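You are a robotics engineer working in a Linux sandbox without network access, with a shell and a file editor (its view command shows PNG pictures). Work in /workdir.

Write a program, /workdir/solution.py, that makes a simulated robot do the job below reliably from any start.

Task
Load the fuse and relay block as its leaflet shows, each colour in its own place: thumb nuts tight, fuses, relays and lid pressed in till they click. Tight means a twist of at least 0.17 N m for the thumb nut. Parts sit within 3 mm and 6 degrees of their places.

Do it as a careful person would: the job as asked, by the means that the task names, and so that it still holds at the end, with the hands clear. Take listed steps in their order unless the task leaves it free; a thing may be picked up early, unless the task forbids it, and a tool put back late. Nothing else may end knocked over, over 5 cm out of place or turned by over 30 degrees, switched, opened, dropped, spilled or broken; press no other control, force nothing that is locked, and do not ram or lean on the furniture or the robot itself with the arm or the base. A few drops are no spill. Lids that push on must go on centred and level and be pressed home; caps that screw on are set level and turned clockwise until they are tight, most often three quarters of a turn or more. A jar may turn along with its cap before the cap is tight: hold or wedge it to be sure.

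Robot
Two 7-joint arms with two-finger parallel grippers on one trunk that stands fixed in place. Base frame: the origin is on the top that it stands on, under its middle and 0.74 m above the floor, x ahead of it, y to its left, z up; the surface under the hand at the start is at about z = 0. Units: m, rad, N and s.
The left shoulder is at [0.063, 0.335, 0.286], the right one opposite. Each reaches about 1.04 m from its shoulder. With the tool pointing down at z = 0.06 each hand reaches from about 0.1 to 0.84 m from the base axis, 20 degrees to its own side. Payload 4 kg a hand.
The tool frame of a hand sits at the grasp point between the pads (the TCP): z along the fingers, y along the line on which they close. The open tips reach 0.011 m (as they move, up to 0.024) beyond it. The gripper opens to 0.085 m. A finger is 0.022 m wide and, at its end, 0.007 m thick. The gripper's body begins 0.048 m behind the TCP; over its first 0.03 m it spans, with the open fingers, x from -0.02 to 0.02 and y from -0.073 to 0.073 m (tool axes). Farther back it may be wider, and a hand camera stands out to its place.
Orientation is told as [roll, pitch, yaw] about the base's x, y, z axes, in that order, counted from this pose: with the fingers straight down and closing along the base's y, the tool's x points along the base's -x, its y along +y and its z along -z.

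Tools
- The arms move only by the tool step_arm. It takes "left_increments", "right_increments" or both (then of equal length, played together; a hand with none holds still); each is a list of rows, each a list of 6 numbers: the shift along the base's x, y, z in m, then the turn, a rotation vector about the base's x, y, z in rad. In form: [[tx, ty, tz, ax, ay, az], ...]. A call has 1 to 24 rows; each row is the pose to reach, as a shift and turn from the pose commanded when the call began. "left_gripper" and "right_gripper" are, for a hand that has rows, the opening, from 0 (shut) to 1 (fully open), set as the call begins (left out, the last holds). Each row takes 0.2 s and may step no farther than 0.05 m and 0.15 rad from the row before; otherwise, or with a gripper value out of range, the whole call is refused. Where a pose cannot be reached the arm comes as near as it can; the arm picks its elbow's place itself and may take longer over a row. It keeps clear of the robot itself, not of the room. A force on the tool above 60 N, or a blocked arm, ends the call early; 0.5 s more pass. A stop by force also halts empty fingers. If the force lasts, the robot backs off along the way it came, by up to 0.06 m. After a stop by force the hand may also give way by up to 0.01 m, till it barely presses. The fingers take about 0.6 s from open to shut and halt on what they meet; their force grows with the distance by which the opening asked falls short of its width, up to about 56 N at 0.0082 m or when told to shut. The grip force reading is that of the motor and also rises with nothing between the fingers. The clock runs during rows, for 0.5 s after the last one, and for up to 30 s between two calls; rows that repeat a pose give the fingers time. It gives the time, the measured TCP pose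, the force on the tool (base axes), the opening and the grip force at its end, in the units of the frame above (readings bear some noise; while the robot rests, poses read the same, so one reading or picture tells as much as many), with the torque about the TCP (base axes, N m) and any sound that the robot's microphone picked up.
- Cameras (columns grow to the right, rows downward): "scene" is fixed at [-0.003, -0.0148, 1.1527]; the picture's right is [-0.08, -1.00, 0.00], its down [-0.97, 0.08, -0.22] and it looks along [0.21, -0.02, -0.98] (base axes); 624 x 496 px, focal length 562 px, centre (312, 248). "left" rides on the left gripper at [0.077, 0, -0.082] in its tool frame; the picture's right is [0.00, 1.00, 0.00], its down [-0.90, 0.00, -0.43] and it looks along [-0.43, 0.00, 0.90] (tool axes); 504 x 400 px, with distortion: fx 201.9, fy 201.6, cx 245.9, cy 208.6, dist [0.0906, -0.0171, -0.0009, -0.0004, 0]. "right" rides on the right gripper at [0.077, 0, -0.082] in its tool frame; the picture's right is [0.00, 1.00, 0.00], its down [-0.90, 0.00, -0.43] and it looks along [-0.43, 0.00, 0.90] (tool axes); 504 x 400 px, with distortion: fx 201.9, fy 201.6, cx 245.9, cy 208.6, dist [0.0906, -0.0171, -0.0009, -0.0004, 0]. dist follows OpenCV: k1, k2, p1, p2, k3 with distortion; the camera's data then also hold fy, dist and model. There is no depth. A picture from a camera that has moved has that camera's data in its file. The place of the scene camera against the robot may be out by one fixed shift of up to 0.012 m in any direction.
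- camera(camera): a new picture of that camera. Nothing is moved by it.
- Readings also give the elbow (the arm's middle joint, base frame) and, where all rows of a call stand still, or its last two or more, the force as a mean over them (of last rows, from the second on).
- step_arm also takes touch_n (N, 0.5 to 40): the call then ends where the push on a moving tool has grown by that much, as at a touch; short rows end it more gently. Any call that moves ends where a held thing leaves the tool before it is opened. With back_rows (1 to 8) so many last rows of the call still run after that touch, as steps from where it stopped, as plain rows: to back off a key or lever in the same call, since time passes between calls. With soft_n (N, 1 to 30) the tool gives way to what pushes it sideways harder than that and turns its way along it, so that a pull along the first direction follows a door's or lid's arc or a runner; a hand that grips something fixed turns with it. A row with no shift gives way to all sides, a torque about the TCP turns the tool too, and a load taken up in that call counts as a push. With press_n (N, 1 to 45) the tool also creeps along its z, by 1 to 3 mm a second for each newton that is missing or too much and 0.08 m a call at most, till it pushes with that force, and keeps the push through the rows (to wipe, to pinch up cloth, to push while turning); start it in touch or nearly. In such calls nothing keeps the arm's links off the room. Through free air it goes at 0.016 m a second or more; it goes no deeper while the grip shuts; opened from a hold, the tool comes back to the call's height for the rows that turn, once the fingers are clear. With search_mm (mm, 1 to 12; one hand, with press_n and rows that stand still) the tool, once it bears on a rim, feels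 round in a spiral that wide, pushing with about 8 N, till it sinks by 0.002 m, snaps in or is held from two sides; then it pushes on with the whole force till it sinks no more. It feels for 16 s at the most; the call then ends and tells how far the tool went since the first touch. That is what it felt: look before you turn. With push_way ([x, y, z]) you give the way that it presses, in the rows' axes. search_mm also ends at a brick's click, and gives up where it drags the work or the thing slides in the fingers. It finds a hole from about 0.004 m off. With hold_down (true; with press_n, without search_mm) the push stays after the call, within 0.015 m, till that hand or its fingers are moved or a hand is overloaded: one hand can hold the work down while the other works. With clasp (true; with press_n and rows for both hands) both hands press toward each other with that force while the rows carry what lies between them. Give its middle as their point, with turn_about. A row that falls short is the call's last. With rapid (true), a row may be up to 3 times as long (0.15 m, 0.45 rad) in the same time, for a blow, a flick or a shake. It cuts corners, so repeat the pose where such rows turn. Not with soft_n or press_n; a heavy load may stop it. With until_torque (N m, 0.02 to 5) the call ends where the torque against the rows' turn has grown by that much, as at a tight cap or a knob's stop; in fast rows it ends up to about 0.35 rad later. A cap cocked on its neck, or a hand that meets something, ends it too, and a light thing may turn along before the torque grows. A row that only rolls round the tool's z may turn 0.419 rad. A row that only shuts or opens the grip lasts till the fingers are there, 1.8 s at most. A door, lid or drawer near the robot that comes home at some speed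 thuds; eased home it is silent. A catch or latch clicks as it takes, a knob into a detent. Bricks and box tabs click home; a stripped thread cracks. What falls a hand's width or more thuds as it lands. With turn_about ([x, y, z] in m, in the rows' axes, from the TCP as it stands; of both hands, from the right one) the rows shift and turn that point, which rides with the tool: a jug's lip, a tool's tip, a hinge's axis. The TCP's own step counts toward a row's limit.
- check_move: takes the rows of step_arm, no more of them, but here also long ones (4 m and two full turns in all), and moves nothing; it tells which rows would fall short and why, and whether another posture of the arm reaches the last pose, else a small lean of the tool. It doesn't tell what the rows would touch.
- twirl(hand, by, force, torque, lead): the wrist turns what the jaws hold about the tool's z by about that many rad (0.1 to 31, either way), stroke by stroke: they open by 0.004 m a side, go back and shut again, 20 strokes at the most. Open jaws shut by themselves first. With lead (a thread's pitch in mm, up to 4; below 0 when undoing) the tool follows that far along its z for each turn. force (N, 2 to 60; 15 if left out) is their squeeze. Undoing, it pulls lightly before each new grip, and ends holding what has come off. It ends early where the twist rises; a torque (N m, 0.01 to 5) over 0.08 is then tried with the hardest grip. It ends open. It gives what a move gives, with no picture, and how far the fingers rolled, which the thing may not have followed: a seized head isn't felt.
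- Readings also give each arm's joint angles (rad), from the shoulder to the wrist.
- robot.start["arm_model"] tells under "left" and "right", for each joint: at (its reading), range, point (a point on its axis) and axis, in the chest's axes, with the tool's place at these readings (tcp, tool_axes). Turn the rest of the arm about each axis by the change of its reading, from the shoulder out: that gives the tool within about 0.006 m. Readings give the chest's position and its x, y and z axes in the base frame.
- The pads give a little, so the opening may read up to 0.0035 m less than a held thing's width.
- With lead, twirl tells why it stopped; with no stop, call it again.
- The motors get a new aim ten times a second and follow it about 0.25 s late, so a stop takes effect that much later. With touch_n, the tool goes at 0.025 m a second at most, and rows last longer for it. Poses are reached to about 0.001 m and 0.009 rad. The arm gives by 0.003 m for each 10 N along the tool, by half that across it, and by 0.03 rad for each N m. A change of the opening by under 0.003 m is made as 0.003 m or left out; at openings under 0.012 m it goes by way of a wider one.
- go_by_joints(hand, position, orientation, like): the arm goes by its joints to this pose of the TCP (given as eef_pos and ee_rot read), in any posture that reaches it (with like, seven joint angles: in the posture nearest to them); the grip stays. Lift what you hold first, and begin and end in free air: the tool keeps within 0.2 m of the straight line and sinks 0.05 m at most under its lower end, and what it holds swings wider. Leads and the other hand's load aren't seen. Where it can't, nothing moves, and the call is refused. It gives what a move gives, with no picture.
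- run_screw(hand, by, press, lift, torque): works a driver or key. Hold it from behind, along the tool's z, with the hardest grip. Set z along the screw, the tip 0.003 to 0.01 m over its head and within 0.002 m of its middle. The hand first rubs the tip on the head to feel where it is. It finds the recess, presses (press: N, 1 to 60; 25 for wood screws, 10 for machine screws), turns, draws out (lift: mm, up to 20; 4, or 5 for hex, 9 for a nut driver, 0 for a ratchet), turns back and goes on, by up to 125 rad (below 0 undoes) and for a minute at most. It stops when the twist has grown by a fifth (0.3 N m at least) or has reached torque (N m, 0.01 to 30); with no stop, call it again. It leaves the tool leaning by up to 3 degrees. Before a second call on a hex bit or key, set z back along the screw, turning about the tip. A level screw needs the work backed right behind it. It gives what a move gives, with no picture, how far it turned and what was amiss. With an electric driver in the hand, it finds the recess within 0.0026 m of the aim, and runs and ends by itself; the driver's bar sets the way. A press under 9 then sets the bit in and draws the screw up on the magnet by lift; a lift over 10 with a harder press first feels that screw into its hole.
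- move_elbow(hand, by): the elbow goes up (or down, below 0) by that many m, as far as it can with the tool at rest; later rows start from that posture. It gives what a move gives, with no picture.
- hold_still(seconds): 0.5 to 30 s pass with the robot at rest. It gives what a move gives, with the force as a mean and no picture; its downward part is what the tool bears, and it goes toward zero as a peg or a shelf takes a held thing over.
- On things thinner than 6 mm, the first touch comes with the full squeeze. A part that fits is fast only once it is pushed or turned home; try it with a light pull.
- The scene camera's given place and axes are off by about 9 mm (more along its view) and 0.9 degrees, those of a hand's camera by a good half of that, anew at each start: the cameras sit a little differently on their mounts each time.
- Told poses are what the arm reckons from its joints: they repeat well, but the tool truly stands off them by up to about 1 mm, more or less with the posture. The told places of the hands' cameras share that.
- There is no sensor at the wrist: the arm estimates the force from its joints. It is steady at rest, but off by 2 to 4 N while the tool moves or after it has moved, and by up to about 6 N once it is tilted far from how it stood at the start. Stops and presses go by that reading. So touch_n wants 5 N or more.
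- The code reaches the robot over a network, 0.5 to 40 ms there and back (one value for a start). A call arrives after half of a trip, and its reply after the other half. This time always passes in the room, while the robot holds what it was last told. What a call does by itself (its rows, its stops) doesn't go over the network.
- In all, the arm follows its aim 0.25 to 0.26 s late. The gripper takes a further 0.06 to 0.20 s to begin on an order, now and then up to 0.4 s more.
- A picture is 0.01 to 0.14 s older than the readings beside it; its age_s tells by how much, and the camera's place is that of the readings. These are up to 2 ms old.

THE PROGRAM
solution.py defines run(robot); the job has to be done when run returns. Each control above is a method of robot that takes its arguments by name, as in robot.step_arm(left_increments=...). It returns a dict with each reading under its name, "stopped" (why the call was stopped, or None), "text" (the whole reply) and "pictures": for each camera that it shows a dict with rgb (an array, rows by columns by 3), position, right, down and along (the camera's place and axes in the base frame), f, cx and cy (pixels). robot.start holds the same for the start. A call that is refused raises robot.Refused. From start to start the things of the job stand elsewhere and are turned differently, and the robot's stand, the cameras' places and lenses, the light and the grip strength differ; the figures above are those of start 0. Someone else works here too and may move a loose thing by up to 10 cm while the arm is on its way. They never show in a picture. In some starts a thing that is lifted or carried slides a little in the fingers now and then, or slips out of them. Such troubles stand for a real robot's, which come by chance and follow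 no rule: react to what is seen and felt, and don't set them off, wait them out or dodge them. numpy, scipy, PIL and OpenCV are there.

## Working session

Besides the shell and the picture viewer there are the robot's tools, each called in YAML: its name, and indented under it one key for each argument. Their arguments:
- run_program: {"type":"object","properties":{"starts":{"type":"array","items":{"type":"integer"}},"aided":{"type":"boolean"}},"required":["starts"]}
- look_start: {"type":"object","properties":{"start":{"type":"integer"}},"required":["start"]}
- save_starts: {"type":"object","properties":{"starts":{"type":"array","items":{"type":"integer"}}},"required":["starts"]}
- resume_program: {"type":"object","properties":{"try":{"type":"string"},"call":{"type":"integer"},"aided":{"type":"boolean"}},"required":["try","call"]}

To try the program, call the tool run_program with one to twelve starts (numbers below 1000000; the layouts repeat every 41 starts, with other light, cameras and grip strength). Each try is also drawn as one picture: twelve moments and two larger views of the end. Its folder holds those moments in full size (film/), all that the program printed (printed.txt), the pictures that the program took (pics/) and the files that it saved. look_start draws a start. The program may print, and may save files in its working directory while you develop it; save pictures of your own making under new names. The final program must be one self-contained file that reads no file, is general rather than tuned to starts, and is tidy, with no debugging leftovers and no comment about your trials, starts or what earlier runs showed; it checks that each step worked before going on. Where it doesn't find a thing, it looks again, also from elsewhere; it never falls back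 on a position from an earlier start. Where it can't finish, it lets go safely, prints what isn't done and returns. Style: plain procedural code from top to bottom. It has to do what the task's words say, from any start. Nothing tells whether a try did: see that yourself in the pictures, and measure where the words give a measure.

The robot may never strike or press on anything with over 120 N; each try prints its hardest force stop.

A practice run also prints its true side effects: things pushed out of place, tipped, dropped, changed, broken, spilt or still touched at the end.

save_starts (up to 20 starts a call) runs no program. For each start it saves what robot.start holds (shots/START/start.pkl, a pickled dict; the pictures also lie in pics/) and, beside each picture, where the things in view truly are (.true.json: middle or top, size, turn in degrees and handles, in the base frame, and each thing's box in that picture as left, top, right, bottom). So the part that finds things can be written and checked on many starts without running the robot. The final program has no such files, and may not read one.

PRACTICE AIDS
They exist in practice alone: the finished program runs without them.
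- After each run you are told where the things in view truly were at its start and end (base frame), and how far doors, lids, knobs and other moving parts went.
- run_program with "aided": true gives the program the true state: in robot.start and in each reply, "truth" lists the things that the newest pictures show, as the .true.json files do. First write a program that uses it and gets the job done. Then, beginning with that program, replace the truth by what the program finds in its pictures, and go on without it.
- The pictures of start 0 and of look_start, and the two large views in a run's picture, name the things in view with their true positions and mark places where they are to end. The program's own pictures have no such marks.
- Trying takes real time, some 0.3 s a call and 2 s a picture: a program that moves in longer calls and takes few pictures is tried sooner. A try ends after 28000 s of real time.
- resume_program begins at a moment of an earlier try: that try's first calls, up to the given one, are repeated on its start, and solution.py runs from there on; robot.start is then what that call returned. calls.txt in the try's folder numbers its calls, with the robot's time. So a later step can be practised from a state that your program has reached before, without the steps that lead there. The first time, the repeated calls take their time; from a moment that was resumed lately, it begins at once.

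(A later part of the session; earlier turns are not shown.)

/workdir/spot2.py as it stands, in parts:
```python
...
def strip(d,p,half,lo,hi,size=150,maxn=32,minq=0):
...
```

```bash
cd /workdir && cmp solution.py final_c.py && echo SAME
python3 - <<'E'
import glob, filecmp, re
for d in sorted(glob.glob('runs/06[01]_start*')):
    L=[l.split() for l in open(d+'/calls.txt') if re.match(r'\d+ [\d.]+ s',l)]
    extra=[l.strip() for l in open(d+'/calls.txt') if len(l.split())>4]
    print(d[5:], 'same file' if filecmp.cmp(d+'/solution.py','solution.py',False) else 'DIFFERENT', 'calls',len(L),'time',L[-1][1],
          'pics',sum(l[3]=='camera' for l in L), 'extra', len(extra), '|', open(d+'/printed.txt').read().strip())
E
```

```text
SAME
060_start1024 same file calls 814 time 1830.0 pics 80 extra 0 | The block is loaded and its lid is on.
060_start1025 same file calls 1082 time 2266.7 pics 127 extra 0 | The block is loaded and its lid is on.
060_start1026 same file calls 806 time 1779.9 pics 86 extra 0 | The block is loaded and its lid is on.
060_start1027 same file calls 830 time 1849.5 pics 86 extra 0 | The block is loaded and its lid is on.
060_start1028 same file calls 810 time 1852.0 pics 80 extra 0 | The block is loaded and its lid is on.
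060_start1029 same file calls 922 time 2076.7 pics 119 extra 0 | The block is loaded and its lid is on.
060_start1030 same file calls 768 time 1714.5 pics 79 extra 0 | The block is loaded and its lid is on.
060_start1031 same file calls 839 time 1810.0 pics 91 extra 0 | The block is loaded and its lid is on.
060_start1032 same file calls 868 time 1979.6 pics 97 extra 0 | The block is loaded and its lid is on.
060_start1033 same file calls 857 time 1905.5 pics 91 extra 0 | The block is loaded and its lid is on.
060_start1034 same file calls 838 time 1837.8 pics 84 extra 0 | The block is loaded and its lid is on.
060_start1035 same file calls 799 time 1803.5 pics 79 extra 0 | The block is loaded and its lid is on.
061_start1036 same file calls 925 time 2032.9 pics 110 extra 0 | The block is loaded and its lid is on.
061_start1037 same file calls 874 time 1899.4 pics 90 extra 0 | The block is loaded and its lid is on.
061_start1038 same file calls 1044 time 2273.7 pics 127 extra 0 | The block is loaded and its lid is on.
061_start1039 same file calls 748 time 1672.4 pics 73 extra 0 | The block is loaded and its lid is on.
061_start1040 same file calls 1032 time 2272.9 pics 125 extra 0 | The block is loaded and its lid is on.
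061_start1042 same file calls 915 time 2046.2 pics 105 extra 0 | The block is loaded and its lid is on.
061_start1043 same file calls 938 time 2048.2 pics 109 extra 0 | The block is loaded and its lid is on.
061_start1044 same file calls 983 time 2153.8 pics 117 extra 0 | The block is loaded and its lid is on.
061_start1045 same file calls 880 time 1934.6 pics 93 extra 0 | The block is loaded and its lid is on.
061_start1053 same file calls 832 time 1847.5 pics 83 extra 0 | The block is loaded and its lid is on.
061_start1056 same file calls 924 time 2018.7 pics 113 extra 0 | The block is loaded and its lid is on.
061_start1058 same file calls 792 time 1774.2 pics 83 extra 0 | The block is loaded and its lid is on.
```

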